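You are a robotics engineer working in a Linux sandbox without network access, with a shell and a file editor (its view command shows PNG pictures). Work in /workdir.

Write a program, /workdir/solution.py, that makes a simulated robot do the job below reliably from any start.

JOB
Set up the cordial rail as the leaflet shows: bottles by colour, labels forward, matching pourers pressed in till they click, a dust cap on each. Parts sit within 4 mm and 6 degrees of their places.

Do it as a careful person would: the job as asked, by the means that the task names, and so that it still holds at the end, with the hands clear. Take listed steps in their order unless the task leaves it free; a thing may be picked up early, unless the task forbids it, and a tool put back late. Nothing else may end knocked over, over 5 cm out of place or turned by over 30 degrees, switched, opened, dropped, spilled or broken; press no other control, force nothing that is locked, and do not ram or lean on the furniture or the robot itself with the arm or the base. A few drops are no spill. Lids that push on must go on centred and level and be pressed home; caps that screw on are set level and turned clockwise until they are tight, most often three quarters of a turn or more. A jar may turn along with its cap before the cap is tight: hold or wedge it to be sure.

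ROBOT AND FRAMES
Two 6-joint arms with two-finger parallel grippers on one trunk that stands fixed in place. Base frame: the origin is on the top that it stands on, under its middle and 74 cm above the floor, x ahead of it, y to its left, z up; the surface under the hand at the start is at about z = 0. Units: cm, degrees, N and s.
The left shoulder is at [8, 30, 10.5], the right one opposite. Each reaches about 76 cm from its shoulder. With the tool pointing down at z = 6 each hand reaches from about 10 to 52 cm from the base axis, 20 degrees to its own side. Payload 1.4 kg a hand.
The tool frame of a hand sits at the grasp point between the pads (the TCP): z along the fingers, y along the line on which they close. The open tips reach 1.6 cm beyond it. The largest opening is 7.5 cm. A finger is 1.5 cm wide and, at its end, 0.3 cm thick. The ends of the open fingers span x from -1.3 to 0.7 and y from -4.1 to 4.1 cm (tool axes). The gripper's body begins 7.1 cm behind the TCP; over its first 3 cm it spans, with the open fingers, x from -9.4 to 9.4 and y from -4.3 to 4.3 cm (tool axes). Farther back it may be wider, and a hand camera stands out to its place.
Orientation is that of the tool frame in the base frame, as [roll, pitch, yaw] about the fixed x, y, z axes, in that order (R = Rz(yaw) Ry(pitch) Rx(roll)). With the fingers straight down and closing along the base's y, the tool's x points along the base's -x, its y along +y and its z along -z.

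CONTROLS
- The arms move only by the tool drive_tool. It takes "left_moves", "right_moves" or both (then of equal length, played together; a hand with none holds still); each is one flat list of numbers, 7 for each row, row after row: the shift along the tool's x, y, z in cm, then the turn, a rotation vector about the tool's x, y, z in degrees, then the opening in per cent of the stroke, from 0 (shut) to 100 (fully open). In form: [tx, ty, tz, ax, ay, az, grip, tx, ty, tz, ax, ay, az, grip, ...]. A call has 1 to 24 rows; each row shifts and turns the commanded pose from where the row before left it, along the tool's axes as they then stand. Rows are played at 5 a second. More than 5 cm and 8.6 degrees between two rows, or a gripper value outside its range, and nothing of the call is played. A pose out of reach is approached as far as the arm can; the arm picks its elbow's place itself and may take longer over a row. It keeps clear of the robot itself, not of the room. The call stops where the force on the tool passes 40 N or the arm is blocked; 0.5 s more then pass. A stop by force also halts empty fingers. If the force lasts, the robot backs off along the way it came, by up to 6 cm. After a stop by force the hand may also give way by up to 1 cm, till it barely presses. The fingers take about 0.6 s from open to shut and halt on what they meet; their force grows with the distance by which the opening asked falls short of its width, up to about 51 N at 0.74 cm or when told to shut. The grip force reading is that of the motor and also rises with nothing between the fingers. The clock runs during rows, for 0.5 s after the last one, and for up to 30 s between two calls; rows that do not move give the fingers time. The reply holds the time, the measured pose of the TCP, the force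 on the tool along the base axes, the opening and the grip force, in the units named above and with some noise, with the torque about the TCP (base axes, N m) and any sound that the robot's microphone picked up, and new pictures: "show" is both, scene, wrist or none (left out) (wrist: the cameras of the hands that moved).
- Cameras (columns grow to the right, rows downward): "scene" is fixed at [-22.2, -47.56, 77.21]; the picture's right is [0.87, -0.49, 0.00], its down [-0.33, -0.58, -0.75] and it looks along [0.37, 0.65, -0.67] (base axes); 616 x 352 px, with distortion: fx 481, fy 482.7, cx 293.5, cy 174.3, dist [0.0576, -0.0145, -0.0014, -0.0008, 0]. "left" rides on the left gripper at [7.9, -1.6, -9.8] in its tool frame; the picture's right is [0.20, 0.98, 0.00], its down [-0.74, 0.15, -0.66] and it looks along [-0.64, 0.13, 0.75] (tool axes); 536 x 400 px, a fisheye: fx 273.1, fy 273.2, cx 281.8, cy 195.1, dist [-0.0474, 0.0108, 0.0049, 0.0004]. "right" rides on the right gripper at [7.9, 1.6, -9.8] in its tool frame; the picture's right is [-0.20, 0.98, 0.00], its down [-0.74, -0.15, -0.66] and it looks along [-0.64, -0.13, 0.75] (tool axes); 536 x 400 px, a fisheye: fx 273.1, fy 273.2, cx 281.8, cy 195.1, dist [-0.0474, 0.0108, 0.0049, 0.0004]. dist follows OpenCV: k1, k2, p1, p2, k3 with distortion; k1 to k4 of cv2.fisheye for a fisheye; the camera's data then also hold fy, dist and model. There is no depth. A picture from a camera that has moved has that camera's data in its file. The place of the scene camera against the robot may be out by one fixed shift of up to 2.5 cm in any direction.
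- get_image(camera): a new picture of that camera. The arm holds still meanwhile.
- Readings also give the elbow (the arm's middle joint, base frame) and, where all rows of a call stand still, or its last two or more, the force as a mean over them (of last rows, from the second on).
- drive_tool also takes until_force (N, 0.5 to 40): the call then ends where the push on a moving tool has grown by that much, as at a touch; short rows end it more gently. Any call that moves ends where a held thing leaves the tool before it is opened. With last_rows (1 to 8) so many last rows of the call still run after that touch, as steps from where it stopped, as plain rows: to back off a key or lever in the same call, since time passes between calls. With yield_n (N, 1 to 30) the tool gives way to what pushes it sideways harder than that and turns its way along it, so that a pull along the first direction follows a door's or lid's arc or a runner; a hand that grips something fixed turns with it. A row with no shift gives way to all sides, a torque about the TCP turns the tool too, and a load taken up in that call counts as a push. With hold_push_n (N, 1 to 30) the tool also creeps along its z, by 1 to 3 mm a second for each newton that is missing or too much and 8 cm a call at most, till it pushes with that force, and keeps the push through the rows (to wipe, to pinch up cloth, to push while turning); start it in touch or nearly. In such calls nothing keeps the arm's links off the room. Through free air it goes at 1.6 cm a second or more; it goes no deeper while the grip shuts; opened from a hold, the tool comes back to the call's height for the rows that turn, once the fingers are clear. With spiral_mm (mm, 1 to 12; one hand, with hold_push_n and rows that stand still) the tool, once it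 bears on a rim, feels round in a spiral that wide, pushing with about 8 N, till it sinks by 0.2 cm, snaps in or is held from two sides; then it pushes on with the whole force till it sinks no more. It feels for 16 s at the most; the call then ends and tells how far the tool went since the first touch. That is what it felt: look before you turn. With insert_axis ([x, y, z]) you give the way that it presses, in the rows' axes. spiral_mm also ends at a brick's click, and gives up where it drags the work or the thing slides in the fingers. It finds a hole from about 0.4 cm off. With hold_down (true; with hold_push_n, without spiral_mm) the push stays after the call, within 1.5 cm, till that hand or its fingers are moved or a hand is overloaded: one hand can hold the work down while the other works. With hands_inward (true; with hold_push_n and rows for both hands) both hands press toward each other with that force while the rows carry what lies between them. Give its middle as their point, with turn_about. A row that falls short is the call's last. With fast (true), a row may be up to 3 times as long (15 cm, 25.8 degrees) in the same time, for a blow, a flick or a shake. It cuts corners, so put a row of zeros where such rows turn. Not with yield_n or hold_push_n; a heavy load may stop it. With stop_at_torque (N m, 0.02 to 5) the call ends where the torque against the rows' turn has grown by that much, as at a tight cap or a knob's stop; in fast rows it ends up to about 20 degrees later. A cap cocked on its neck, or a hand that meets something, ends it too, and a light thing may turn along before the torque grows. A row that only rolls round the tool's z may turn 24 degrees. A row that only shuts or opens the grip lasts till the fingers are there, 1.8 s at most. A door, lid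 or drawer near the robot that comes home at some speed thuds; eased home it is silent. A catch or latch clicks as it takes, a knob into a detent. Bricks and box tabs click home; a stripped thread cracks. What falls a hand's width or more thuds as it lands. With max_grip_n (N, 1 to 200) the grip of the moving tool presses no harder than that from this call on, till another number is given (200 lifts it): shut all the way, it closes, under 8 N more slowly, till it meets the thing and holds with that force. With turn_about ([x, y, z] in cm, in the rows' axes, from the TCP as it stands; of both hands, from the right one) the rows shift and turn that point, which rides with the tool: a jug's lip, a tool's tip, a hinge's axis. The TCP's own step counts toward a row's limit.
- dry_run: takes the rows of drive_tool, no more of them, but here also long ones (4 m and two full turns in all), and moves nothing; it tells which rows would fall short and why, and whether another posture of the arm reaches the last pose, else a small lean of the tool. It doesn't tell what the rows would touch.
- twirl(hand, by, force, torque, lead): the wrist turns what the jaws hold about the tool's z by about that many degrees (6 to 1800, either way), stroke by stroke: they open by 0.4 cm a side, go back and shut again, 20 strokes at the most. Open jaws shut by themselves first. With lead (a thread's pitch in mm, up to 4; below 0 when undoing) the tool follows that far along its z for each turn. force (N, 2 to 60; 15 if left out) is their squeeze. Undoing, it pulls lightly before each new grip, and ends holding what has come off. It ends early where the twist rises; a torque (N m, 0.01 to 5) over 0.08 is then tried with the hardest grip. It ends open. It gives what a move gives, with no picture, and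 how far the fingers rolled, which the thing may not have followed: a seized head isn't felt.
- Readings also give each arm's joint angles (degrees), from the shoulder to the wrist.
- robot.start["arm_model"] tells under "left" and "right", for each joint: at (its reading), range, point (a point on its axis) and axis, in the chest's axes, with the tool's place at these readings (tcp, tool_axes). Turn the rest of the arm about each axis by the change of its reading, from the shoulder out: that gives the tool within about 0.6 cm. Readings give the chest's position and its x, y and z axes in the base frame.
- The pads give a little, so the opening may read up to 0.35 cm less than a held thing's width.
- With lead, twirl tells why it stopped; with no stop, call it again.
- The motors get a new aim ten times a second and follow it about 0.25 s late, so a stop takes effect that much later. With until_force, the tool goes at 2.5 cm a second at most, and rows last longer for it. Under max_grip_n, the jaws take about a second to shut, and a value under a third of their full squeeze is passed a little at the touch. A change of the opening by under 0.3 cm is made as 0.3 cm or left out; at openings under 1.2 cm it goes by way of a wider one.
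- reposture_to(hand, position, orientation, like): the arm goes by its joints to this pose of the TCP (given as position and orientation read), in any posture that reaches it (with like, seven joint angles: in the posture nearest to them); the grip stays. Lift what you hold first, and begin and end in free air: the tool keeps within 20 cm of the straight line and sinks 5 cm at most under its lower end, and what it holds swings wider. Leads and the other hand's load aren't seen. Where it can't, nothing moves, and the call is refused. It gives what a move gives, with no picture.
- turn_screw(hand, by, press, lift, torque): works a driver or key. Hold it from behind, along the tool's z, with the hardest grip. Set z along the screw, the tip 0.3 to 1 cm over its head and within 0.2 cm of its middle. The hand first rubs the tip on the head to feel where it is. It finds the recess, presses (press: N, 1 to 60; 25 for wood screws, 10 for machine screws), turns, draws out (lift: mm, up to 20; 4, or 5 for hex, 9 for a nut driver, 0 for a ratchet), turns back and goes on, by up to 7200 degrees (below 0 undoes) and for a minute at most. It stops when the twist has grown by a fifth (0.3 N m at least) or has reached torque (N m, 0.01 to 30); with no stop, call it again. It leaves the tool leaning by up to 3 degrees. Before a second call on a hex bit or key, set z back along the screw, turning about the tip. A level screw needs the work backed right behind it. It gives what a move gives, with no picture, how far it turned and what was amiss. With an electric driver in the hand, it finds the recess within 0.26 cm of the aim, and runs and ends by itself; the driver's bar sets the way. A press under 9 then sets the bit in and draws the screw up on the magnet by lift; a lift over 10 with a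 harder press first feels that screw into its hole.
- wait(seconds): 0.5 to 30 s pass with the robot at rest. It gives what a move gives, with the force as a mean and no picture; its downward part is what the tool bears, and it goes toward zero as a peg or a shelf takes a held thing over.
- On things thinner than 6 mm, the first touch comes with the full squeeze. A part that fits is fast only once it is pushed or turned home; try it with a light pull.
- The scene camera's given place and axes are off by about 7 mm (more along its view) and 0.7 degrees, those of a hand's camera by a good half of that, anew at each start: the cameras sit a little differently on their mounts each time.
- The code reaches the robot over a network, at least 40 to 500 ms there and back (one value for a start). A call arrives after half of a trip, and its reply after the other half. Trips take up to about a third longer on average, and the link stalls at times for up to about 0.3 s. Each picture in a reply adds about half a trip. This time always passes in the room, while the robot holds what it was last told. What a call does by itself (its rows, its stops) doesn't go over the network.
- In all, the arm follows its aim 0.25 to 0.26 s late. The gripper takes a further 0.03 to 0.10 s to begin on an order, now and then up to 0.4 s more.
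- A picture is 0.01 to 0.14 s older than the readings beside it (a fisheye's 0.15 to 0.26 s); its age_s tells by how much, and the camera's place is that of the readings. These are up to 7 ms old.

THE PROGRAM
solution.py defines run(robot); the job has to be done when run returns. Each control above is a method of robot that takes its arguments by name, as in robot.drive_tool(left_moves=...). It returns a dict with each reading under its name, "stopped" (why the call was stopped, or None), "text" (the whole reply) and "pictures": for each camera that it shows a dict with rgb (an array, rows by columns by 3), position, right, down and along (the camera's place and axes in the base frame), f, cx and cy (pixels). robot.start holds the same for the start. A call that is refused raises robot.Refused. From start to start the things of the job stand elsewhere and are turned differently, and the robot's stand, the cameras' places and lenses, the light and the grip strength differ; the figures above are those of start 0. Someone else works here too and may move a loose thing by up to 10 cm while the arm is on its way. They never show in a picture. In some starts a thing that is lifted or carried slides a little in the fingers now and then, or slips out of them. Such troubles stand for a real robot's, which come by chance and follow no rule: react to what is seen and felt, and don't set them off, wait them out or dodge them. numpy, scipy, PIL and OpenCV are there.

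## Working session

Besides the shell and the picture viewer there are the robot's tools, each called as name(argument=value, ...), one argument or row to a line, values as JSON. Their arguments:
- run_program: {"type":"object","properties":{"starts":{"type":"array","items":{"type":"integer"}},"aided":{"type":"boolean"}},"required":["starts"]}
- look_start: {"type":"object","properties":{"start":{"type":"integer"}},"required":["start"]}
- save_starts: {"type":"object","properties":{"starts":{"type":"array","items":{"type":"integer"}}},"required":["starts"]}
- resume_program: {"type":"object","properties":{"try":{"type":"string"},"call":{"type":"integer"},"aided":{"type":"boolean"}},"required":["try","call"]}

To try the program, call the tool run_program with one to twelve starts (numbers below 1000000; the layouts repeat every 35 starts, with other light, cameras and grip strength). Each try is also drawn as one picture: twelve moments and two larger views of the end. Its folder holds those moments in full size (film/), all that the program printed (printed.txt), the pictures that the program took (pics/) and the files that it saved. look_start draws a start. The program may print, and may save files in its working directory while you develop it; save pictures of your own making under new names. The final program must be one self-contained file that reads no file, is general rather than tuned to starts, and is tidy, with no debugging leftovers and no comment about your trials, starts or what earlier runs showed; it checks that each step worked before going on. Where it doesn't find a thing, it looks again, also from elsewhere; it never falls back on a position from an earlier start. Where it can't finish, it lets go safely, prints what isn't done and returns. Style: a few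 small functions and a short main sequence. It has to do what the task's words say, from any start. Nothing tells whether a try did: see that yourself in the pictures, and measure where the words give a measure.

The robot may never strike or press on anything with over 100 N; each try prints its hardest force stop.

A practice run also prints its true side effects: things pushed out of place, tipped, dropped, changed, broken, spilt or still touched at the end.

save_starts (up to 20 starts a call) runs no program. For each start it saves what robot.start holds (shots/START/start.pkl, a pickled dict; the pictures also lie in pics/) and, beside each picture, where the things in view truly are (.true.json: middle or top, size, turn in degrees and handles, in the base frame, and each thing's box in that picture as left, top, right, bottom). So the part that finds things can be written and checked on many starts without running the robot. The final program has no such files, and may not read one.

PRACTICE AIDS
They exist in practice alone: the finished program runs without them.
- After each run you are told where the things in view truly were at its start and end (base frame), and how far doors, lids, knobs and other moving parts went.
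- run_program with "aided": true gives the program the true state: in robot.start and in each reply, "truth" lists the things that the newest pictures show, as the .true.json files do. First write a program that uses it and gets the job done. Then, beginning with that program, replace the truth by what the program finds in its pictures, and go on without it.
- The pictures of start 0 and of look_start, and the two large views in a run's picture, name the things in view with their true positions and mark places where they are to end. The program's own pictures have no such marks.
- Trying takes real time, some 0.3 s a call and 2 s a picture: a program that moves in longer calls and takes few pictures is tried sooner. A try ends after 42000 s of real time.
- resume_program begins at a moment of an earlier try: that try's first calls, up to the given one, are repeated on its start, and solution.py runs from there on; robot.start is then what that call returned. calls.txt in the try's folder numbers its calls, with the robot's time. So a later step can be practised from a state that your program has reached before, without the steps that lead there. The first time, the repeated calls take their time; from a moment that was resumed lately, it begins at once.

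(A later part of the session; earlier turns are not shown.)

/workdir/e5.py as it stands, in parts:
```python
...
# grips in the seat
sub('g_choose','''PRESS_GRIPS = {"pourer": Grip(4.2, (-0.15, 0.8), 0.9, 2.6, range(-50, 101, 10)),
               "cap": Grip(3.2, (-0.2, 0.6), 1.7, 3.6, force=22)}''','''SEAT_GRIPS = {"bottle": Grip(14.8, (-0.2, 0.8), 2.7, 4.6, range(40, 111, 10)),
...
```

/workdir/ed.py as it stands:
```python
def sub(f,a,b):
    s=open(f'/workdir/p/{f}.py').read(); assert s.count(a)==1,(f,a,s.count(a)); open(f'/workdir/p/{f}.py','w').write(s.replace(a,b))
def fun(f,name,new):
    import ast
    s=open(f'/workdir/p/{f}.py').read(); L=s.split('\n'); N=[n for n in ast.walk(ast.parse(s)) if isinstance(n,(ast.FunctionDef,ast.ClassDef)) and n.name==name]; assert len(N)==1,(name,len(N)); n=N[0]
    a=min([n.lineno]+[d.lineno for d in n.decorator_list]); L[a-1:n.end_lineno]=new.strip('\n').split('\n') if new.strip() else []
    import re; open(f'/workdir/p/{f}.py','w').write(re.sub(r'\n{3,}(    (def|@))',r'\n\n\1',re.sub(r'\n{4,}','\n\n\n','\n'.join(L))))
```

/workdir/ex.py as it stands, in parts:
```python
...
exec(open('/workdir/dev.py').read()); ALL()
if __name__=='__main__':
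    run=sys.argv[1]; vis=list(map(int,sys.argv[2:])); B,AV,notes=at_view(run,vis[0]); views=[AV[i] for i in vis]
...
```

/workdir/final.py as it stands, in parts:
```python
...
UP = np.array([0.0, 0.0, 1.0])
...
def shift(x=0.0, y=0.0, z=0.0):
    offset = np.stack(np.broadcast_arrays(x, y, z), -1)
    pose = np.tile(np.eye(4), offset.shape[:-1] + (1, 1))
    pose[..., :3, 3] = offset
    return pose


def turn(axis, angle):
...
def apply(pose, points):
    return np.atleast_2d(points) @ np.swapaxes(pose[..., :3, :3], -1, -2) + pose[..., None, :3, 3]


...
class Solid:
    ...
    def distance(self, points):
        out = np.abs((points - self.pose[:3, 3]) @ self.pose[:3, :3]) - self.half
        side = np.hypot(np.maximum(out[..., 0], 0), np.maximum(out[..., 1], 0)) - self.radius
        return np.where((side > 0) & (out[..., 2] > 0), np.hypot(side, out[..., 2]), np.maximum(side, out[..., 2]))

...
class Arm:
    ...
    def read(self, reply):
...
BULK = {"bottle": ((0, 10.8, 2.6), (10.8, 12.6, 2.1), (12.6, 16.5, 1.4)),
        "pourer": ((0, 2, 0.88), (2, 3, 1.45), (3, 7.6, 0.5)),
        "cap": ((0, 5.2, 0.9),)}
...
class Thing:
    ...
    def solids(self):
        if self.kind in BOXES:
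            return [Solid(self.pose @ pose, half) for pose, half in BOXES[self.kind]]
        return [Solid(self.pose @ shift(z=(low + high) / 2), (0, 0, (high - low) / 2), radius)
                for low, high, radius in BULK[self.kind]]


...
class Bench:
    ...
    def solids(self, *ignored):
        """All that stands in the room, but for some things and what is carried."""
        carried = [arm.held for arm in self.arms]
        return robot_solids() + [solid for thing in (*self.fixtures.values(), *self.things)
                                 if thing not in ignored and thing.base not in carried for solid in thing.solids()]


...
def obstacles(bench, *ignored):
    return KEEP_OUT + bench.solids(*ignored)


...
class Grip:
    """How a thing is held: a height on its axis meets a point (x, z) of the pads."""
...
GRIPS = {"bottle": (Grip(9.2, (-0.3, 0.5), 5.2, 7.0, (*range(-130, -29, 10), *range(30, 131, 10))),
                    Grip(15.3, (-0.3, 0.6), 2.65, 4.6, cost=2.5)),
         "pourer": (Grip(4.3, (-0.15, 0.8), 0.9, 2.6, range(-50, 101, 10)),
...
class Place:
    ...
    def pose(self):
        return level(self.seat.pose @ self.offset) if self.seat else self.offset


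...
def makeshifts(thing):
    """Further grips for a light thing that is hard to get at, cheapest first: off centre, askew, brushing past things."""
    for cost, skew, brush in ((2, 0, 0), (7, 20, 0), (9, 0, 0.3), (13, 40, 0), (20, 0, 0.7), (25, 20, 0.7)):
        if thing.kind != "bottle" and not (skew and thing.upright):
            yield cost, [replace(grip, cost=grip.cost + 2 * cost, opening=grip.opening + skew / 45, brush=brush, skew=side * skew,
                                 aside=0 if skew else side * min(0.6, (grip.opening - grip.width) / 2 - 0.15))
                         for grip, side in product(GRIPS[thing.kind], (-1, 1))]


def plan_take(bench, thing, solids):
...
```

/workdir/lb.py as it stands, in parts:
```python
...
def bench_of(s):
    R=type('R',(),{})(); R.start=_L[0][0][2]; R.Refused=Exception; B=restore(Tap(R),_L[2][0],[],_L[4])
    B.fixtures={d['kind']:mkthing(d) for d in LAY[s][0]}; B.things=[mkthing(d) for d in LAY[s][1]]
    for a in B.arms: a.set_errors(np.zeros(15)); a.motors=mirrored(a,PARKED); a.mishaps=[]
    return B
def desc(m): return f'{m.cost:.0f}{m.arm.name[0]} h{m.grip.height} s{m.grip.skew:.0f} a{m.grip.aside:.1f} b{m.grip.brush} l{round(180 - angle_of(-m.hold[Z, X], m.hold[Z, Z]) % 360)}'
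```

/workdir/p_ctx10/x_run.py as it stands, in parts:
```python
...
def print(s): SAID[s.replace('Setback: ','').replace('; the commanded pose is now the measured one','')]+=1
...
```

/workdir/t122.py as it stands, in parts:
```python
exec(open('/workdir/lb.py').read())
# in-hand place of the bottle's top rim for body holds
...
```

run_program(
  starts=[1008,1009,1010,1011,1012,1013,1014,1015,1016],
)

```text
start 1008: the program ran to its end; ended at 3504 s after 1514 calls; force stops 0; side effects: none; picture: runs/044_start1008/film.png
truly, at the start (base frame, cm): cherry cordial bottle middle [48.8, 38.4, 8.3], turned 82.0 degrees; black dust cap middle [42.8, -2.0, 2.6], turned 166.0 degrees; lemon cordial bottle middle [34.3, 26.5, 8.3], turned 60.0 degrees; black dust cap middle [28.6, -31.8, 3.4], turned -90.0 degrees; mint cordial bottle middle [39.1, 35.7, 8.3], turned 0.0 degrees; black dust cap middle [18.6, -13.2, 2.6], turned 172.0 degrees; violet cordial bottle middle [45.9, 24.5, 8.3], turned 68.0 degrees; black dust cap middle [23.6, -31.7, 3.4], turned -90.0 degrees; red pourer middle [34.6, -25.8, 4.8], turned -90.0 degrees; yellow pourer middle [41.7, -20.5, 1.4], turned 56.0 degrees; green pourer middle [34.6, -31.8, 4.8], turned -90.0 degrees; purple pourer middle [51.1, -26.1, 1.5], turned -138.0 degrees; pourer holder middle [32.1, -28.8, 1.5], turned -90.0 degrees; leaflet middle [61.3, 8.9, 13.3], turned -91.0 degrees
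truly, at the end (base frame, cm): cherry cordial bottle middle [35.8, 17.7, 8.8], turned -91.0 degrees; black dust cap middle [36.0, 0.9, 20.8], turned 107.0 degrees; lemon cordial bottle middle [36.2, 9.3, 8.8], turned -88.0 degrees; black dust cap middle [36.0, -7.5, 20.8], turned -56.0 degrees; mint cordial bottle middle [36.0, 0.8, 8.8], turned -90.0 degrees; violet cordial bottle middle [36.1, -7.5, 8.8], turned -93.0 degrees; black dust cap middle [36.1, 9.3, 20.8], turned -92.0 degrees; yellow pourer middle [36.2, 9.3, 18.8], turned -120.0 degrees; green pourer middle [36.0, 0.8, 18.8], turned -3.0 degrees; purple pourer middle [36.1, -7.5, 18.8], turned 166.0 degrees
The rail is set up.

start 1009: the program ran to its end; ended at 3576 s after 1606 calls; force stops 0; side effects: none; picture: runs/044_start1009/film.png
truly, at the start (base frame, cm): cherry cordial bottle middle [43.0, 58.8, 8.3], turned -86.0 degrees; black dust cap middle [17.7, 1.6, 3.4], turned 126.0 degrees; lemon cordial bottle middle [15.3, 35.7, 8.3], turned -146.0 degrees; black dust cap middle [20.8, -15.8, 2.6], turned 118.0 degrees; mint cordial bottle middle [12.2, 61.0, 8.3], turned 88.0 degrees; black dust cap middle [13.2, -1.0, 3.4], turned -79.0 degrees; violet cordial bottle middle [23.5, 47.3, 8.3], turned -178.0 degrees; black dust cap middle [25.2, -19.7, 2.6], turned 101.0 degrees; yellow pourer middle [34.5, 1.4, 1.5], turned -74.0 degrees; green pourer middle [29.3, -10.9, 1.5], turned 71.0 degrees; purple pourer middle [42.6, -15.5, 1.5], turned 13.0 degrees; leaflet middle [54.5, 24.1, 13.3], turned -76.0 degrees; pourer holder middle [22.1, -2.3, 1.5], turned -79.0 degrees
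truly, at the end (base frame, cm): black dust cap middle [31.2, 12.2, 20.8], turned 162.0 degrees; black dust cap middle [31.0, 29.3, 20.8], turned 173.0 degrees; mint cordial bottle middle [30.9, 20.6, 8.8], turned -88.0 degrees; black dust cap middle [30.8, 20.6, 20.8], turned -55.0 degrees; violet cordial bottle middle [31.1, 12.2, 8.8], turned -89.0 degrees; black dust cap middle [30.8, 37.4, 20.8], turned 142.0 degrees; green pourer middle [30.9, 20.6, 18.8], turned -125.0 degrees; purple pourer middle [31.1, 12.2, 18.8], turned -135.0 degrees
The rail is set up.

start 1010: the program ran to its end; ended at 3054 s after 1492 calls; force stops 0; side effects: none; picture: runs/044_start1010/film.png
truly, at the start (base frame, cm): cherry cordial bottle middle [22.0, 63.3, 8.3], turned -51.0 degrees; black dust cap middle [19.5, 0.1, 3.4], turned 10.0 degrees; lemon cordial bottle middle [16.7, 40.3, 8.3], turned 58.0 degrees; black dust cap middle [16.0, -17.7, 2.6], turned -120.0 degrees; mint cordial bottle middle [0.7, 54.0, 8.3], turned -22.0 degrees; black dust cap middle [7.3, 8.2, 2.6], turned -39.0 degrees; violet cordial bottle middle [25.0, 54.5, 8.3], turned -5.0 degrees; black dust cap middle [14.7, -7.3, 3.4], turned -90.0 degrees; red pourer middle [25.7, -1.4, 4.8], turned -90.0 degrees; yellow pourer middle [40.6, -7.1, 1.5], turned 38.0 degrees; green pourer middle [22.4, -18.6, 1.5], turned -6.0 degrees; purple pourer middle [40.9, -13.3, 1.5], turned 45.0 degrees; leaflet middle [47.0, 35.8, 13.3], turned -89.0 degrees; pourer holder middle [23.2, -4.4, 1.5], turned -90.0 degrees
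truly, at the end (base frame, cm): cherry cordial bottle middle [26.1, 37.7, 8.8], turned -88.0 degrees; black dust cap middle [25.9, 20.9, 20.8], turned 70.0 degrees; lemon cordial bottle middle [25.9, 29.1, 8.8], turned -91.0 degrees; black dust cap middle [26.0, 37.7, 20.9], turned -14.0 degrees; mint cordial bottle middle [25.9, 20.9, 8.8], turned -90.0 degrees; black dust cap middle [25.9, 12.4, 20.8], turned -4.0 degrees; violet cordial bottle middle [26.0, 12.3, 8.8], turned -90.0 degrees; black dust cap middle [25.9, 29.1, 20.8], turned 1.0 degrees; red pourer middle [26.1, 37.7, 18.8], turned -12.0 degrees; yellow pourer middle [25.9, 29.1, 18.8], turned -106.0 degrees; green pourer middle [25.9, 20.9, 18.8], turned -113.0 degrees; purple pourer middle [26.0, 12.3, 18.8], turned -114.0 degrees
Setback: the right arm finds no free way
Setback: the right arm finds no free way
The rail is set up.

start 1011: the program ran to its end; ended at 3638 s after 1702 calls; force stops 0; side effects: none; picture: runs/044_start1011/film.png
truly, at the start (base frame, cm): cherry cordial bottle middle [24.3, 60.1, 8.3], turned 130.0 degrees; black dust cap middle [33.0, 7.8, 2.6], turned 8.0 degrees; lemon cordial bottle middle [12.4, 50.3, 8.3], turned -70.0 degrees; black dust cap middle [20.5, -14.0, 3.4], turned -90.0 degrees; mint cordial bottle middle [4.5, 59.4, 8.3], turned 113.0 degrees; black dust cap middle [17.4, -6.3, 3.4], turned 178.0 degrees; violet cordial bottle middle [31.5, 48.9, 8.3], turned -50.0 degrees; black dust cap middle [7.7, -17.9, 2.6], turned -145.0 degrees; red pourer middle [26.5, -8.0, 4.8], turned -90.0 degrees; yellow pourer middle [30.5, -1.3, 1.5], turned 50.0 degrees; green pourer middle [26.9, -21.3, 1.5], turned -162.0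 degrees; purple pourer middle [38.3, -10.8, 1.5], turned -47.0 degrees; leaflet middle [49.7, 26.1, 13.3], turned -88.0 degrees; pourer holder middle [24.0, -11.0, 1.5], turned -90.0 degrees
truly, at the end (base frame, cm): cherry cordial bottle middle [25.8, 32.8, 8.8], turned -91.0 degrees; black dust cap middle [26.2, 24.2, 20.8], turned 87.0 degrees; lemon cordial bottle middle [26.2, 24.3, 8.8], turned -90.0 degrees; black dust cap middle [25.8, 32.8, 20.8], turned -58.0 degrees; mint cordial bottle middle [26.2, 15.9, 8.8], turned -90.0 degrees; black dust cap middle [26.2, 7.5, 20.8], turned -159.0 degrees; violet cordial bottle middle [26.2, 7.5, 8.8], turned -91.0 degrees; black dust cap middle [26.1, 15.9, 20.8], turned -52.0 degrees; red pourer middle [25.8, 32.8, 18.8], turned -22.0 degrees; yellow pourer middle [26.2, 24.3, 18.8], turned -139.0 degrees; green pourer middle [26.2, 15.9, 18.8], turned 156.0 degrees; purple pourer middle [26.2, 7.5, 18.8], turned -117.0 degrees
Setback: the cap cannot be set down as it is held
Setback: the left arm fell short
The rail is set up.

start 1012: the program ran to its end; ended at 2706 s after 1373 calls; force stops 0; side effects: none; picture: runs/044_start1012/film.png
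truly, at the start (base frame, cm): cherry cordial bottle middle [32.1, 50.0, 8.3], turned 175.0 degrees; black dust cap middle [43.6, -5.5, 2.6], turned -32.0 degrees; lemon cordial bottle middle [34.8, 39.3, 8.3], turned -164.0 degrees; black dust cap middle [25.1, -28.6, 0.9], turned -4.0 degrees; mint cordial bottle middle [23.8, 58.5, 8.3], turned 54.0 degrees; black dust cap middle [22.2, -16.0, 3.4], turned -96.0 degrees; violet cordial bottle middle [45.2, 30.4, 8.3], turned 145.0 degrees; black dust cap middle [21.6, -21.9, 3.4], turned -96.0 degrees; red pourer middle [33.1, -17.1, 4.8], turned -96.0 degrees; yellow pourer middle [50.4, -10.1, 1.5], turned -156.0 degrees; green pourer middle [34.0, -27.9, 1.5], turned 14.0 degrees; purple pourer middle [48.0, -26.5, 1.5], turned 50.0 degrees; pourer holder middle [30.3, -19.8, 1.5], turned -96.0 degrees; leaflet middle [60.9, 17.1, 13.3], turned -90.0 degrees
truly, at the end (base frame, cm): cherry cordial bottle middle [36.2, 27.5, 8.8], turned -90.0 degrees; black dust cap middle [36.1, 10.7, 20.8], turned -13.0 degrees; lemon cordial bottle middle [36.1, 19.0, 8.8], turned -89.0 degrees; black dust cap middle [36.1, 2.4, 20.8], turned 161.0 degrees; mint cordial bottle middle [36.2, 10.6, 8.8], turned -89.0 degrees; black dust cap middle [36.1, 27.5, 20.8], turned -64.0 degrees; violet cordial bottle middle [36.2, 2.4, 8.8], turned -91.0 degrees; black dust cap middle [36.1, 19.0, 20.8], turned -75.0 degrees; red pourer middle [36.2, 27.5, 18.8], turned -65.0 degrees; green pourer middle [36.2, 10.6, 18.8], turned -161.0 degrees; purple pourer middle [36.2, 2.4, 18.8], turned -114.0 degrees
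The rail is set up.

start 1013: the program ran to its end; ended at 6510 s after 2849 calls; force stops 0; side effects: none; picture: runs/044_start1013/film.png
truly, at the start (base frame, cm): cherry cordial bottle middle [17.7, 5.2, 8.3], turned 23.0 degrees; black dust cap middle [5.6, -49.3, 3.4], turned -79.0 degrees; lemon cordial bottle middle [-13.2, -8.0, 8.3], turned -153.0 degrees; black dust cap middle [0.7, -68.6, 2.6], turned -34.0 degrees; mint cordial bottle middle [-3.8, 9.8, 8.3], turned -60.0 degrees; black dust cap middle [-0.3, -49.4, 3.4], turned -73.0 degrees; violet cordial bottle middle [20.9, -4.7, 8.3], turned -156.0 degrees; black dust cap middle [4.0, -55.7, 3.4], turned -2.0 degrees; red pourer middle [11.5, -48.2, 4.8], turned -79.0 degrees; yellow pourer middle [24.4, -49.1, 1.5], turned -180.0 degrees; green pourer middle [12.6, -54.1, 4.8], turned -79.0 degrees; purple pourer middle [18.3, -67.5, 1.5], turned -61.0 degrees; leaflet middle [42.5, -16.1, 13.3], turned -91.0 degrees; pourer holder middle [9.6, -51.6, 1.5], turned -79.0 degrees
truly, at the end (base frame, cm): cherry cordial bottle middle [16.0, -12.3, 8.8], turned -89.0 degrees; black dust cap middle [15.8, -29.0, 20.8], turned 110.0 degrees; lemon cordial bottle middle [15.9, -20.8, 8.8], turned -89.0 degrees; black dust cap middle [15.9, -20.8, 20.8], turned 97.0 degrees; mint cordial bottle middle [15.9, -29.0, 8.8], turned -89.0 degrees; black dust cap middle [15.9, -12.3, 20.8], turned 139.0 degrees; violet cordial bottle middle [16.1, -37.8, 8.8], turned -94.0 degrees; black dust cap middle [16.2, -37.8, 20.8], turned -28.0 degrees; red pourer middle [16.0, -12.3, 18.8], turned 1.0 degrees; yellow pourer middle [15.9, -20.8, 18.8], turned 109.0 degrees;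 green pourer middle [15.9, -29.0, 18.8], turned -107.0 degrees; purple pourer middle [16.1, -37.8, 18.8], turned 101.0 degrees
Setback: the right arm finds no free way
Setback: stopped in row 21 (left hand): the held thing left the tool; the commanded pose is now the measured one
Setback: the left hand is held up
Setback: stopped in row 9 (left hand): the held thing left the tool; the commanded pose is now the measured one
Setback: the left arm finds no free way
Setback: the left arm finds no free way
Setback: the left arm fell short
Setback: the left arm fell short
Setback: the left arm fell short
Setback: the left arm fell short
While freeing the hands: stopped in row 7 (left hand): the held thing left the tool; the commanded pose is now the measured one
Setback: the cap had to be searched for
Setback: the cap cannot be set down as it is held
Setback: the cap cannot be set down as it is held
Setback: the left arm fell short
Setback: the left arm fell short
The rail is set up.

start 1014: the program ran to its end; ended at 2796 s after 1304 calls; force stops 0; side effects: none; picture: runs/044_start1014/film.png
truly, at the start (base frame, cm): cherry cordial bottle middle [31.0, 52.2, 8.3], turned -178.0 degrees; black dust cap middle [22.3, -7.7, 3.4], turned 141.0 degrees; lemon cordial bottle middle [21.0, 38.0, 8.3], turned 39.0 degrees; black dust cap middle [29.7, -23.8, 2.6], turned -65.0 degrees; mint cordial bottle middle [14.8, 51.5, 8.3], turned -58.0 degrees; black dust cap middle [20.5, -3.2, 3.4], turned -112.0 degrees; violet cordial bottle middle [37.3, 36.2, 8.3], turned -56.0 degrees; black dust cap middle [24.3, -23.8, 2.6], turned 12.0 degrees; red pourer middle [30.2, -1.8, 1.4], turned -130.0 degrees; yellow pourer middle [35.9, -9.3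, 4.8], turned -112.0 degrees; green pourer middle [30.3, -18.7, 1.5], turned 165.0 degrees; purple pourer middle [37.8, -17.2, 1.5], turned -125.0 degrees; leaflet middle [59.2, 17.8, 13.3], turned -95.0 degrees; pourer holder middle [27.3, -9.1, 1.5], turned -112.0 degrees
truly, at the end (base frame, cm): cherry cordial bottle middle [35.8, 27.8, 8.8], turned -89.0 degrees; lemon cordial bottle middle [36.0, 19.2, 8.8], turned -90.0 degrees; black dust cap middle [36.1, 2.3, 20.8], turned -58.0 degrees; mint cordial bottle middle [36.0, 10.6, 8.8], turned -90.0 degrees; violet cordial bottle middle [36.1, 2.3, 8.8], turned -90.0 degrees; black dust cap middle [35.9, 10.6, 20.8], turned 29.0 degrees; green pourer middle [36.0, 10.6, 18.8], turned -115.0 degrees; purple pourer middle [36.1, 2.3, 18.8], turned -165.0 degrees
The rail is set up.

start 1015: the program ran to its end; ended at 3788 s after 1834 calls; force stops 0; side effects: none; picture: runs/044_start1015/film.png
truly, at the start (base frame, cm): cherry cordial bottle middle [23.0, 60.1, 8.3], turned 82.0 degrees; black dust cap middle [6.5, 14.3, 2.6], turned 86.0 degrees; lemon cordial bottle middle [7.3, 50.7, 8.3], turned -171.0 degrees; black dust cap middle [15.3, -11.4, 3.4], turned 71.0 degrees; mint cordial bottle middle [8.7, 59.5, 8.3], turned -173.0 degrees; violet cordial bottle middle [30.8, 54.1, 8.3], turned 99.0 degrees; black dust cap middle [9.2, -12.3, 3.4], turned -91.0 degrees; red pourer middle [20.4, -6.6, 4.8], turned -91.0 degrees; yellow pourer middle [26.6, 0.5, 1.5], turned 69.0 degrees; green pourer middle [20.2, -12.6, 4.8], turned -91.0 degrees; purple pourer middle [36.1, -7.1, 1.5], turned 75.0 degrees; leaflet middle [45.2, 20.3, 13.3], turned -84.0 degrees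; pourer holder middle [17.8, -9.5, 1.5], turned -91.0 degrees
truly, at the end (base frame, cm): cherry cordial bottle middle [32.3, 34.4, 2.6], turned 4.0 degrees; black dust cap middle [21.0, 20.6, 20.8], turned 26.0 degrees; lemon cordial bottle middle [20.9, 29.1, 8.8], turned -90.0 degrees; black dust cap middle [21.0, 12.3, 20.8], turned 117.0 degrees; mint cordial bottle middle [20.9, 20.6, 8.8], turned -90.0 degrees; violet cordial bottle middle [21.0, 12.4, 8.8], turned -90.0 degrees; black dust cap middle [21.0, 29.1, 20.8], turned 155.0 degrees; red pourer middle [20.4, -6.6, 4.8], turned -91.0 degrees; yellow pourer middle [20.9, 29.1, 18.8], turned -106.0 degrees; green pourer middle [20.9, 20.6, 18.8], turned -122.0 degrees; purple pourer middle [21.0, 12.4, 18.8], turned -96.0 degrees
Setback: the red bottle cannot be set down as it is held
While freeing the hands: stopped in row 8 (left hand): the held thing left the tool; the commanded pose is now the measured one
Setback: no hand can get at the red bottle
Setback: no hand can get at the red bottle
Setback: no hand can get at the red bottle
Setback: no hand can get at the red bottle
Setback: no hand can get at the red bottle
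Setback: no hand can get at the red bottle
Setback: no hand can get at the red bottle
Setback: no hand can get at the red bottle
Setback: no hand can get at the red bottle
Setback: no hand can get at the red bottle
Setback: no hand can get at the red bottle
Setback: no hand can get at the red bottle
Setback: no hand can get at the red bottle
Not done: the bottle of the red cordial, the pourer of the red cordial, the cap of the red cordial

start 1016: the program ran to its end; ended at 2869 s after 1436 calls; force stops 0; side effects: none; picture: runs/044_start1016/film.png
truly, at the start (base frame, cm): cherry cordial bottle middle [34.4, 66.0, 8.3], turned 106.0 degrees; black dust cap middle [16.4, 4.0, 3.4], turned -107.0 degrees; lemon cordial bottle middle [23.8, 43.7, 8.3], turned 132.0 degrees; black dust cap middle [39.7, -16.6, 2.6], turned -23.0 degrees; mint cordial bottle middle [26.2, 58.0, 8.3], turned 115.0 degrees; black dust cap middle [11.6, 5.4, 3.4], turned -107.0 degrees; violet cordial bottle middle [40.3, 51.5, 8.3], turned 64.0 degrees; black dust cap middle [21.5, -14.1, 2.6], turned -104.0 degrees; red pourer middle [22.2, 2.3, 4.8], turned -107.0 degrees; yellow pourer middle [29.1, 4.7, 1.4], turned 85.0 degrees; green pourer middle [45.0, -16.5, 1.5], turned 7.0 degrees; purple pourer middle [33.1, -3.4, 1.5], turned 46.0 degrees; leaflet middle [54.6, 21.4, 13.3], turned -90.0 degrees; pourer holder middle [18.9, 0.1, 1.5], turned -107.0 degrees
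truly, at the end (base frame, cm): cherry cordial bottle middle [30.9, 37.6, 8.8], turned -90.0 degrees; black dust cap middle [30.8, 12.5, 20.8], turned -124.0 degrees; lemon cordial bottle middle [31.2, 29.3, 8.8], turned -93.0 degrees; black dust cap middle [31.0, 29.3, 20.8], turned 51.0 degrees; mint cordial bottle middle [31.0, 21.0, 8.8], turned -92.0 degrees; black dust cap middle [30.8, 21.0, 20.9], turned -77.0 degrees; violet cordial bottle middle [30.9, 12.5, 8.8], turned -90.0 degrees; black dust cap middle [30.7, 37.6, 20.9], turned -22.0 degrees; red pourer middle [30.9, 37.6, 18.8], turned -8.0 degrees; yellow pourer middle [31.2, 29.3, 18.8], turned -102.0 degrees; green pourer middle [31.0, 21.0, 18.8], turned -164.0 degrees; purple pourer middle [30.9, 12.5, 18.8], turned 147.0 degrees
The rail is set up.
```

View /workdir/runs/044_start1015/film.png

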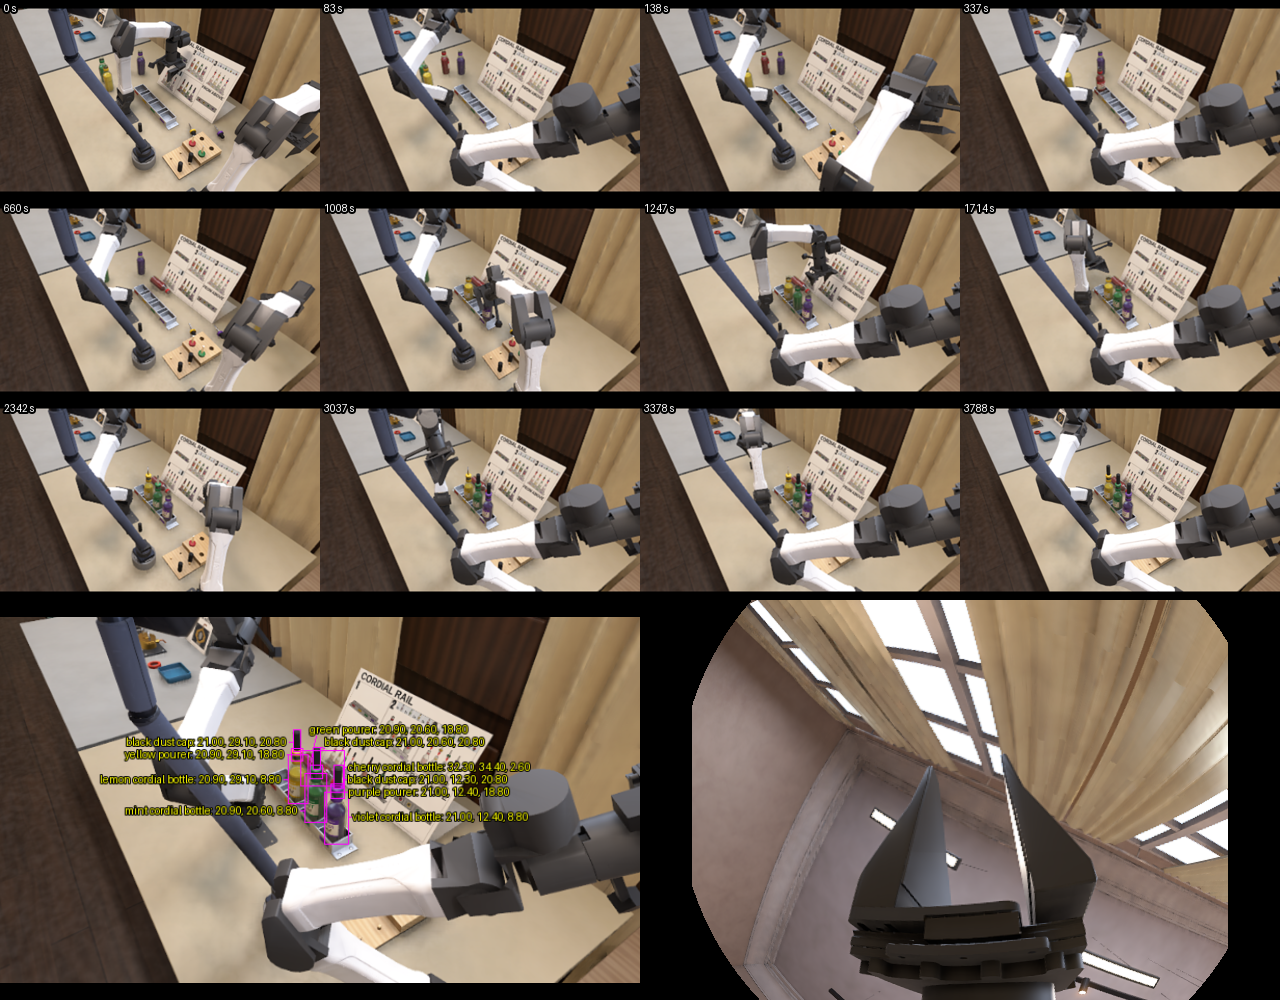

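```bash
cd /workdir; ls runs/044_start1015 runs/044_start1015/film; ls runs/044_start1015/pics | wc -l; grep -n "left the tool" runs/044_start1015/calls.txt | head; head -5 runs/044_start1015/calls.txt | cut -c1-200
```

```text
runs/044_start1015:
calls.txt
film
film.png
pics
printed.txt
solution.py

runs/044_start1015/film:
00_0s.png
01_83s.png
02_138s.png
03_337s.png
04_660s.png
05_1008s.png
06_1247s.png
07_1714s.png
08_2342s.png
09_3037s.png
10_3378s.png
11_3788s.png
810
1 3.6 s drive_tool
2 9.0 s drive_tool
3 9.8 s reposture_to
4 13.5 s drive_tool
5 19.1 s drive_tool
```

```bash
cd /workdir && export OMP_NUM_THREADS=1 && cat lb.py; ls runs | grep -E "^03[6-9]|^043" | tr '\n' ' '; python3 - <<'E'
import cv2
a=cv2.imread('runs/044_start1015/film/04_660s.png'); b=cv2.imread('runs/044_start1015/film/03_337s.png'); print(a.shape)
h,w=a.shape[:2]
import numpy as np
cv2.imwrite('tmp/m.png',np.hstack([cv2.resize(x[int(h*.15):int(h*.7),int(w*.3):int(w*.7)],None,fx=2.4,fy=2.4,interpolation=cv2.INTER_CUBIC) for x in (b,a)]))
E
```

```text
exec(open('/workdir/dev.py').read()); ALL()
LAY=pickle.load(open('/workdir/lay.pkl','rb')); _L=load5('017_start2')
def bench_of(s):
    R=type('R',(),{})(); R.start=_L[0][0][2]; R.Refused=Exception; B=restore(Tap(R),_L[2][0],[],_L[4])
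    B.fixtures={d['kind']:mkthing(d) for d in LAY[s][0]}; B.things=[mkthing(d) for d in LAY[s][1]]
    for a in B.arms: a.set_errors(np.zeros(15)); a.motors=mirrored(a,PARKED); a.mishaps=[]
    return B
def desc(m): return f'{m.cost:.0f}{m.arm.name[0]} h{m.grip.height} s{m.grip.skew:.0f} a{m.grip.aside:.1f} b{m.grip.brush} l{round(180 - angle_of(-m.hold[Z, X], m.hold[Z, Z]) % 360)}'
036_start101 036_start110 036_start126 036_start208 036_start215 036_start244 036_start255 036_start270 036_start276 037_start110 037_start208 037_start315 037_start318 037_start319 037_start321 037_start322 037_start326 037_start327 038_start315 039_start328 039_start329 039_start330 039_start331 039_start332 039_start333 039_start334 039_start348 039_start383 043_start335 043_start336 043_start337 043_start338 043_start339 043_start340 043_start341 043_start342 043_start418 (400, 640, 3)
```

View /workdir/tmp/m.png

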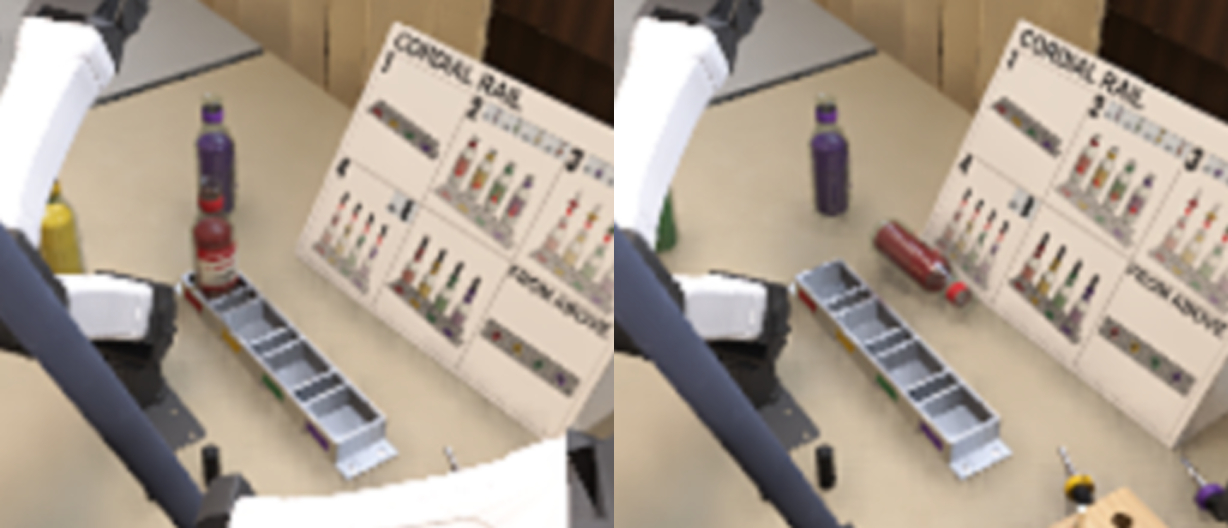

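```bash
cd /workdir && export OMP_NUM_THREADS=1 && cat > t123.py <<'E'
exec(open('/workdir/lb.py').read())
def cases(B,kind):
    r={'bottle':2.6,'cap':.9,'pourer':1.45}[kind]; L=BULK[kind][-1][1]; F=B.fixtures
    lie=lambda P,d: P@shift(z=r)@turn(Z,90*d)@turn(Y,90)@shift(z=-L/2)
    for d in (1,-1):
        for y in (-14,0,14): yield f'leaf{y}/{d}',lie(F['leaflet'].pose@shift(-r*.566,y),d)
        for y in (-9,9):
            yield f'back{y}/{d}',lie(F['rail'].pose@shift(3.2+r,y),d); yield f'front{y}/{d}',lie(F['rail'].pose@shift(-3.2-r,y),d)
        yield f'hold/{d}',lie(F['holder'].pose@shift(11+r,0),d)
if __name__=='__main__' or 1:
  if os.environ.get('EX'): exec(open(os.environ['EX']).read())
  for s in map(int,sys.argv[2:]):
    B=bench_of(s); B.things=[]; out=[]
    for n,P in cases(B,sys.argv[1]):
        t=Thing(sys.argv[1],P,0)
        if min(S.distance(apply(P,np.outer(np.linspace(0,t.length,8),UP))).min() for S in B.solids())<{'bottle':1.9,'cap':.5,'pourer':1}[t.kind]: continue
        m=plan_take(B,t,obstacles(B)); out.append(f'{n}:'+(desc(m).replace(' s0','').replace(' a0.0','').replace(' b0 ',' ') if m.cost<np.inf else 'INF'))
    print(s,' | '.join(out),flush=True)
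E
time python3 t123.py bottle 0 2 3 20 23 2>&1 | head -20
```

```text
0 leaf-14/1:34l h15.3 b0.0 l-90 | leaf0/1:34l h15.3 b0.0 l-90 | leaf14/1:27l h15.3 b0.0 l50 | back-9/1:INF | front-9/1:INF | back9/1:INF | front9/1:INF | hold/1:15r h9.2 b0.0 l-120 | leaf-14/-1:28r h15.3 b0.0 l50 | leaf0/-1:34l h15.3 b0.0 l90 | leaf14/-1:34l h15.3 b0.0 l90 | back-9/-1:INF | front-9/-1:INF | back9/-1:INF | front9/-1:INF | hold/-1:11r h9.2 b0.0 l60
2 leaf-14/1:34r h15.3 b0.0 l90 | leaf0/1:34l h15.3 b0.0 l-90 | leaf14/1:27l h15.3 b0.0 l50 | back-9/1:INF | front-9/1:INF | back9/1:INF | front9/1:INF | hold/1:23r h15.3 b0.0 l80 | leaf-14/-1:27r h15.3 b0.0 l50 | leaf0/-1:34r h15.3 b0.0 l-90 | leaf14/-1:34l h15.3 b0.0 l90 | back-9/-1:INF | front-9/-1:INF | back9/-1:INF | front9/-1:INF | hold/-1:19r h15.3 b0.0 l50
3 leaf-14/1:34l h15.3 b0.0 l90 | leaf0/1:40l h15.3 b0.0 l-120 | leaf14/1:INF | back-9/1:INF | front-9/1:INF | back9/1:INF | front9/1:INF | hold/1:16r h9.2 b0.0 l100 | leaf-14/-1:34l h15.3 b0.0 l-90 | leaf0/-1:34l h15.3 b0.0 l-90 | leaf14/-1:36l h15.3 b0.0 l60 | back-9/-1:INF | front-9/-1:INF | back9/-1:INF | front9/-1:INF | hold/-1:12r h9.2 b0.0 l-90
20 leaf-14/1:34l h15.3 b0.0 l-90 | leaf0/1:34l h15.3 b0.0 l-90 | leaf14/1:27l h15.3 b0.0 l50 | back-9/1:INF | front-9/1:INF | back9/1:INF | front9/1:INF | hold/1:20r h15.3 b0.0 l70 | leaf-14/-1:27r h15.3 b0.0 l50 | leaf0/-1:34l h15.3 b0.0 l90 | leaf14/-1:34l h15.3 b0.0 l90 | back-9/-1:INF | front-9/-1:INF | back9/-1:INF | front9/-1:INF | hold/-1:19r h15.3 b0.0 l50
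23 leaf-14/1:34r h15.3 b0.0 l90 | leaf0/1:34r h15.3 b0.0 l90 | leaf14/1:28l h15.3 b0.0 l50 | back-9/1:INF | front-9/1:INF | back9/1:INF | front9/1:INF | hold/1:19r h15.3 b0.0 l50 | leaf-14/-1:27r h15.3 b0.0 l50 | leaf0/-1:34r h15.3 b0.0 l-90 | leaf14/-1:34r h15.3 b0.0 l-90 | back-9/-1:INF | front-9/-1:INF | back9/-1:INF | front9/-1:INF | hold/-1:INF
real	0m2.891s
user	0m2.722s
sys	0m0.093s
```

```bash
cd /workdir && export OMP_NUM_THREADS=1 && python3 - <<'E'
exec(open('ed.py').read())
sub('g_choose','''Grip(15.3, (-0.3, 0.6), 2.65, 4.6, cost=2.5)),''','''Grip(15.3, (-0.3, 0.6), 2.65, 4.6, cost=2.5),
                    Grip(14.6, (-0.2, 0.9), 2.7, 3.6, cost=8, for_seat=False)),''')
sub('g_choose','''"""Further grips for a light thing that is hard to get at,''','''"""Further grips for a light or lying thing that is hard to get at,''')
sub('g_choose','''if thing.kind != "bottle" and not (skew and thing.upright):''','''if not (thing.upright and (skew or thing.kind == "bottle")):''')
E
time python3 t123.py bottle 0 2 3 20 23 2>&1 | head -20;  python3 t123.py cap 0 3 23;  python3 t123.py pourer 0 3 23
```

```text
0 leaf-14/1:15l h14.6 b0.0 l-70 | leaf0/1:15l h14.6 b0.0 l60 | leaf14/1:15l h14.6 b0.0 l50 | back-9/1:16l h14.6 a0.3 l-60 | front-9/1:24r h9.2 a-0.6 b0.3 l130 | back9/1:17l h14.6 a-0.3 l80 | front9/1:18l h14.6 a0.3 l60 | hold/1:10l h9.2 a-0.6 l-60 | leaf-14/-1:15r h14.6 b0.0 l-50 | leaf0/-1:15r h14.6 b0.0 l-50 | leaf14/-1:15l h14.6 b0.0 l60 | back-9/-1:15r h14.6 a-0.3 l-60 | front-9/-1:15r h14.6 a0.3 l-50 | back9/-1:17l h14.6 a0.3 l80 | front9/-1:33r h14.6 a0.3 b0.7 l-40 | hold/-1:8r h9.2 a0.6 l-40
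2 leaf-14/1:15l h14.6 b0.0 l-50 | leaf0/1:15l h14.6 b0.0 l-50 | leaf14/1:15l h14.6 b0.0 l50 | back-9/1:16l h14.6 a0.3 l-60 | front-9/1:15l h14.6 a-0.3 l-60 | back9/1:16l h15.3 a0.6 l-40 | front9/1:15l h14.6 a-0.3 l-60 | hold/1:15r h15.3 a-0.6 l70 | leaf-14/-1:15r h14.6 b0.0 l50 | leaf0/-1:15r h14.6 b0.0 l60 | leaf14/-1:15r h14.6 b0.0 l-50 | back-9/-1:16r h14.6 a-0.3 l-50 | front-9/-1:15r h14.6 a0.3 l-60 | back9/-1:16r h14.6 a-0.3 l-50 | front9/-1:15r h14.6 a0.3 l-50 | hold/-1:14r h15.3 a0.6 l50
3 leaf-14/1:15l h14.6 b0.0 l70 | leaf0/1:17l h14.6 b0.0 l100 | leaf14/1:21l h14.6 b0.0 l130 | back-9/1:20r h14.6 a-0.3 l120 | front-9/1:16l h14.6 a0.3 l60 | back9/1:22l h14.6 a-0.3 l120 | front9/1:17l h14.6 a0.3 l90 | hold/1:10r h9.2 a0.6 l100 | leaf-14/-1:15r h14.6 b0.0 l-60 | leaf0/-1:15r h14.6 b0.0 l-50 | leaf14/-1:15l h14.6 b0.0 l-50 | back-9/-1:15r h14.6 a-0.3 l-60 | front-9/-1:15r h14.6 a0.3 l-50 | back9/-1:15r h14.6 a-0.3 l-50 | front9/-1:15r h14.6 a0.3 l-50 | hold/-1:8r h9.2 a0.6 l-50
20 leaf-14/1:15l h14.6 b0.0 l-50 | leaf0/1:15l h14.6 b0.0 l60 | leaf14/1:15l h14.6 b0.0 l50 | back-9/1:16l h14.6 a0.3 l-60 | front-9/1:15l h14.6 a-0.3 l-60 | back9/1:17l h14.6 a-0.3 l60 | front9/1:15l h14.6 a0.3 l60 | hold/1:13l h15.3 a0.6 l-40 | leaf-14/-1:15r h14.6 b0.0 l50 | leaf0/-1:15r h14.6 b0.0 l-50 | leaf14/-1:15l h14.6 b0.0 l60 | back-9/-1:16r h14.6 a-0.3 l-60 | front-9/-1:15r h14.6 a0.3 l-50 | back9/-1:18l h14.6 a0.3 l90 | front9/-1:15r h14.6 a0.3 l-50 | hold/-1:14r h15.3 a0.6 l50
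23 leaf-14/1:15r h14.6 b0.0 l60 | leaf0/1:15l h14.6 b0.0 l-50 | leaf14/1:15l h14.6 b0.0 l-50 | back-9/1:18r h14.6 a0.3 l-70 | front-9/1:15l h14.6 a-0.3 l-50 | back9/1:15l h15.3 a0.6 l-40 | front9/1:15l h15.3 a-0.6 l-40 | hold/1:14r h15.3 a0.6 l-40 | leaf-14/-1:15r h14.6 b0.0 l60 | leaf0/-1:15r h14.6 b0.0 l60 | leaf14/-1:15r h14.6 b0.0 l60 | back-9/-1:18r h14.6 a0.3 l80 | front-9/-1:16r h14.6 a-0.3 l60 | back9/-1:17r h14.6 a-0.3 l-60 | front9/-1:16r h14.6 a0.3 l-60 | hold/-1:19r h15.3 s-20 l90
0 leaf-14/1:20r h2.6 a-0.5 b0.3 l180 | leaf0/1:23l h2.6 a0.5 b0.3 l180 | leaf14/1:23l h2.6 a-0.5 b0.3 l180 | back-9/1:14l h2.6 b0.0 l180 | front-9/1:24l h2.6 a-0.5 b0.3 l180 | back9/1:18l h2.6 a-0.5 b0.3 l180 | front9/1:39l h3.7 a-0.6 b0.7 l70 | hold/1:14r h2.6 b0.0 l180 | leaf-14/-1:20r h2.6 a-0.5 b0.3 l0 | leaf0/-1:23l h2.6 a0.5 b0.3 l0 | leaf14/-1:23l h2.6 a-0.5 b0.3 l0 | back-9/-1:14l h2.6 b0.0 l0 | front-9/-1:24l h2.6 a-0.5 b0.3 l0 | back9/-1:18l h2.6 a-0.5 b0.3 l0 | front9/-1:39l h3.7 a-0.6 b0.7 l-90 | hold/-1:14r h2.6 b0.0 l0
3 leaf-14/1:22l h2.6 a-0.5 b0.3 l180 | leaf0/1:23l h2.6 a-0.5 b0.3 l180 | leaf14/1:35l h1.3 a-0.5 b0.7 l110 | back-9/1:25l h2.6 a-0.5 b0.3 l180 | front-9/1:25l h2.6 b0.0 l180 | back9/1:33l h2.6 a-0.5 b0.7 l180 | front9/1:26l h2.6 b0.0 l180 | hold/1:14r h2.6 b0.0 l180 | leaf-14/-1:22l h2.6 a-0.5 b0.3 l0 | leaf0/-1:23l h2.6 a-0.5 b0.3 l0 | leaf14/-1:34l h4.2 s20 b0.7 l-48 | back-9/-1:25l h2.6 a-0.5 b0.3 l0 | front-9/-1:25l h2.6 b0.0 l0 | back9/-1:33l h2.6 a-0.5 b0.7 l0 | front9/-1:26l h2.6 b0.0 l0 | hold/-1:14r h2.6 b0.0 l0
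23 leaf-14/1:22r h2.6 a0.5 b0.3 l180 | leaf0/1:22r h2.6 a-0.5 b0.3 l180 | leaf14/1:20r h2.6 a-0.5 b0.3 l180 | back-9/1:19r h2.6 a0.5 b0.3 l180 | front-9/1:18r h2.6 a-0.5 b0.3 l180 | back9/1:19r h2.6 a-0.5 b0.3 l180 | front9/1:16r h2.6 a0.5 b0.3 l180 | hold/1:27r h2.6 a0.5 b0.7 l180 | leaf-14/-1:22r h2.6 a0.5 b0.3 l0 | leaf0/-1:22r h2.6 a-0.5 b0.3 l0 | leaf14/-1:20r h2.6 a-0.5 b0.3 l0 | back-9/-1:19r h2.6 a0.5 b0.3 l0 | front-9/-1:18r h2.6 a-0.5 b0.3 l0 | back9/-1:19r h2.6 a-0.5 b0.3 l0 | front9/-1:16r h2.6 a0.5 b0.3 l0 | hold/-1:27r h2.6 a0.5 b0.7 l0
0 leaf-14/1:17l h6.0 a-0.3 b0.3 l-90 | leaf0/1:17l h6.0 a-0.3 b0.3 l-90 | leaf14/1:17l h6.0 a0.3 b0.3 l90 | back-9/1:9l h6.0 a0.3 l-90 | front-9/1:15r h4.3 a0.3 b0.3 l100 | back9/1:9l h6.0 a-0.3 l90 | front9/1:19l h6.0 a0.3 b0.3 l90 | hold/1:9l h6.0 a0.3 l-70 | leaf-14/-1:17r h6.0 a0.3 b0.3 l-90 | leaf0/-1:17l h6.0 a-0.3 b0.3 l90 | leaf14/-1:17l h6.0 a-0.3 b0.3 l90 | back-9/-1:9l h6.0 a0.3 l90 | front-9/-1:9l h6.0 a-0.3 l90 | back9/-1:9l h6.0 a-0.3 l-90 | front9/-1:29l h2.5 a-0.6 b0.7 l-90 | hold/-1:9r h6.0 a-0.3 l-70
3 leaf-14/1:17l h6.0 a0.3 b0.3 l90 | leaf0/1:17l h6.0 a0.3 b0.3 l90 | leaf14/1:22l h6.0 a0.3 b0.3 l120 | back-9/1:16r h6.0 a-0.3 l110 | front-9/1:11l h6.0 a0.3 l90 | back9/1:22l h6.0 a-0.3 b0.3 l110 | front9/1:11l h6.0 a0.3 l90 | hold/1:9r h6.0 a-0.3 l90 | leaf-14/-1:17l h6.0 a0.3 b0.3 l-90 | leaf0/-1:17l h6.0 a0.3 b0.3 l-90 | leaf14/-1:20l h6.0 a0.3 b0.3 l-70 | back-9/-1:13r h6.0 a-0.3 l-80 | front-9/-1:11l h6.0 a0.3 l-90 | back9/-1:20l h6.0 a-0.3 l-50 | front9/-1:11l h6.0 a0.3 l-90 | hold/-1:8r h6.0 a-0.3 l-70
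23 leaf-14/1:17r h6.0 a-0.3 b0.3 l-90 | leaf0/1:17r h6.0 a0.3 b0.3 l90 | leaf14/1:17r h6.0 a0.3 b0.3 l90 | back-9/1:10r h6.0 a-0.3 l90 | front-9/1:9r h6.0 a-0.3 l-90 | back9/1:12r h6.0 a-0.3 l100 | front9/1:9r h6.0 a0.3 l90 | hold/1:12r h6.0 a0.3 l-60 | leaf-14/-1:17r h6.0 a-0.3 b0.3 l90 | leaf0/-1:17r h6.0 a0.3 b0.3 l-90 | leaf14/-1:17r h6.0 a0.3 b0.3 l-90 | back-9/-1:11r h6.0 a-0.3 l-90 | front-9/-1:9r h6.0 a-0.3 l90 | back9/-1:11r h6.0 a0.3 l90 | front9/-1:9r h6.0 a0.3 l-90 | hold/-1:14r h6.0 a0.3 l120
real	0m29.319s
user	0m29.213s
sys	0m0.042s
```

```bash
cd /workdir && awk '$2>300 && $2<700' runs/044_start1015/calls.txt | awk '{printf "%s:%s:%s ", $1,$2,substr($4,1,1)}'; echo; ls runs/044_start1015/pics/*.png | xargs -n1 basename | sort -n | sed -n 29,90p | tr '\n' ' '
```

```text
139:303.8:d 140:309.6:d 141:313.9:d 142:314.7:r 143:314.8:g 144:320.7:d 145:324.7:d 146:330.1:d 147:330.9:r 148:331.0:g 149:336.8:d 150:342.3:d 151:346.7:d 152:347.5:r 153:347.6:g 154:353.8:d 155:358.3:d 156:363.1:d 157:363.9:r 158:364.1:g 159:370.5:d 160:377.0:d 161:377.9:r 162:378.0:g 163:379.6:d 164:382.1:d 165:382.2:g 166:383.7:d 167:384.9:d 168:386.2:d 169:387.4:d 170:388.6:d 171:390.6:d 172:392.1:d 173:394.7:d 174:394.9:g 175:398.5:r 176:402.0:d 177:402.9:r 178:404.1:d 179:404.9:r 180:406.7:d 181:407.5:r 182:411.8:d 183:412.6:r 184:412.7:g 185:416.9:d 186:417.7:r 187:417.8:g 188:429.1:d 189:430.7:d 190:436.2:d 191:441.3:d 192:442.1:r 193:442.2:g 194:448.8:d 195:453.6:d 196:459.1:d 197:461.5:d 198:462.3:r 199:462.4:g 200:467.8:d 201:471.0:d 202:471.2:g 203:474.5:d 204:474.6:g 205:478.5:d 206:478.6:g 207:481.7:d 208:482.5:r 209:482.6:g 210:484.1:d 211:486.6:d 212:486.7:g 213:488.2:d 214:489.5:d 215:490.7:d 216:491.9:d 217:493.1:d 218:494.4:d 219:495.6:d 220:496.8:d 221:498.0:d 222:500.1:d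 223:501.5:d 224:504.1:d 225:504.2:g 226:510.2:d 227:513.0:d 228:513.8:r 229:514.0:g 230:519.9:d 231:523.7:d 232:524.5:r 233:524.6:g 234:524.8:g 235:525.0:g 236:526.8:d 237:526.9:g 238:527.1:g 239:528.9:d 240:530.1:d 241:531.4:d 242:532.6:d 243:533.8:d 244:535.0:d 245:536.2:d 246:537.5:d 247:538.7:d 248:540.0:d 249:541.2:d 250:542.4:d 251:543.6:d 252:544.9:d 253:546.1:d 254:546.2:g 255:546.4:g 256:552.4:d 257:556.1:d 258:557.4:d 259:559.0:d 260:559.1:g 261:562.1:d 262:570.7:d 263:571.5:r 264:571.6:g 265:577.7:d 266:580.8:d 267:581.6:r 268:581.7:g 269:588.0:d 270:591.5:d 271:592.3:r 272:592.4:g 273:598.5:d 274:603.3:d 275:604.1:r 276:604.3:g 277:613.2:d 278:618.7:d 279:621.5:d 280:627.3:d 281:630.9:d 282:631.7:r 283:631.8:g 284:633.3:d 285:634.5:d 286:637.0:d 287:637.1:g 288:638.6:d 289:639.8:d 290:641.0:d 291:642.3:d 292:643.6:d 293:644.8:d 294:646.9:d 295:648.3:d 296:650.9:d 297:651.2:g 298:657.0:d 299:660.5:d 300:661.3:r 301:661.4:g 302:662.8:d 303:664.1:d 304:665.3:d 305:666.5:d 306:667.7:d 307:669.0:d 308:670.2:d 309:671.4:d 310:672.6:d 311:673.9:d 312:674.0:g 313:675.4:d 314:677.0:d 315:677.1:g 316:680.2:d 317:690.4:d 318:692.0:d 319:697.5:d 320:699.7:d 
079_right.png 083_right.png 085_right.png 088_right.png 090_right.png 098_left.png 103_left.png 106_left.png 110_left.png 113_left.png 129_left.png 133_left.png 138_right.png 139_right.png 140_left.png 142_right.png 143_left.png 158_right.png 159_left.png 165_left.png 174_right.png 179_left.png 185_right.png 191_left.png 196_left.png 199_left.png 208_left.png 219_left.png 222_left.png 229_right.png 236_left.png 239_left.png 241_left.png 244_left.png 247_left.png 250_left.png 264_left.png 268_left.png 272_right.png 273_right.png 274_left.png 276_right.png 277_left.png 294_right.png 295_left.png 300_left.png 305_left.png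 309_left.png 314_left.png 318_left.png 326_right.png 330_right.png 340_right.png 345_right.png 356_right.png 359_right.png 367_left.png 371_left.png 376_right.png 378_right.png 380_right.png 383_right.png 
```

save_starts(
  starts=[1015],
)

```text
shots/1015: start.pkl, pics/000_scene.true.json, pics/000_right.true.json, pics/000_left.true.json
```

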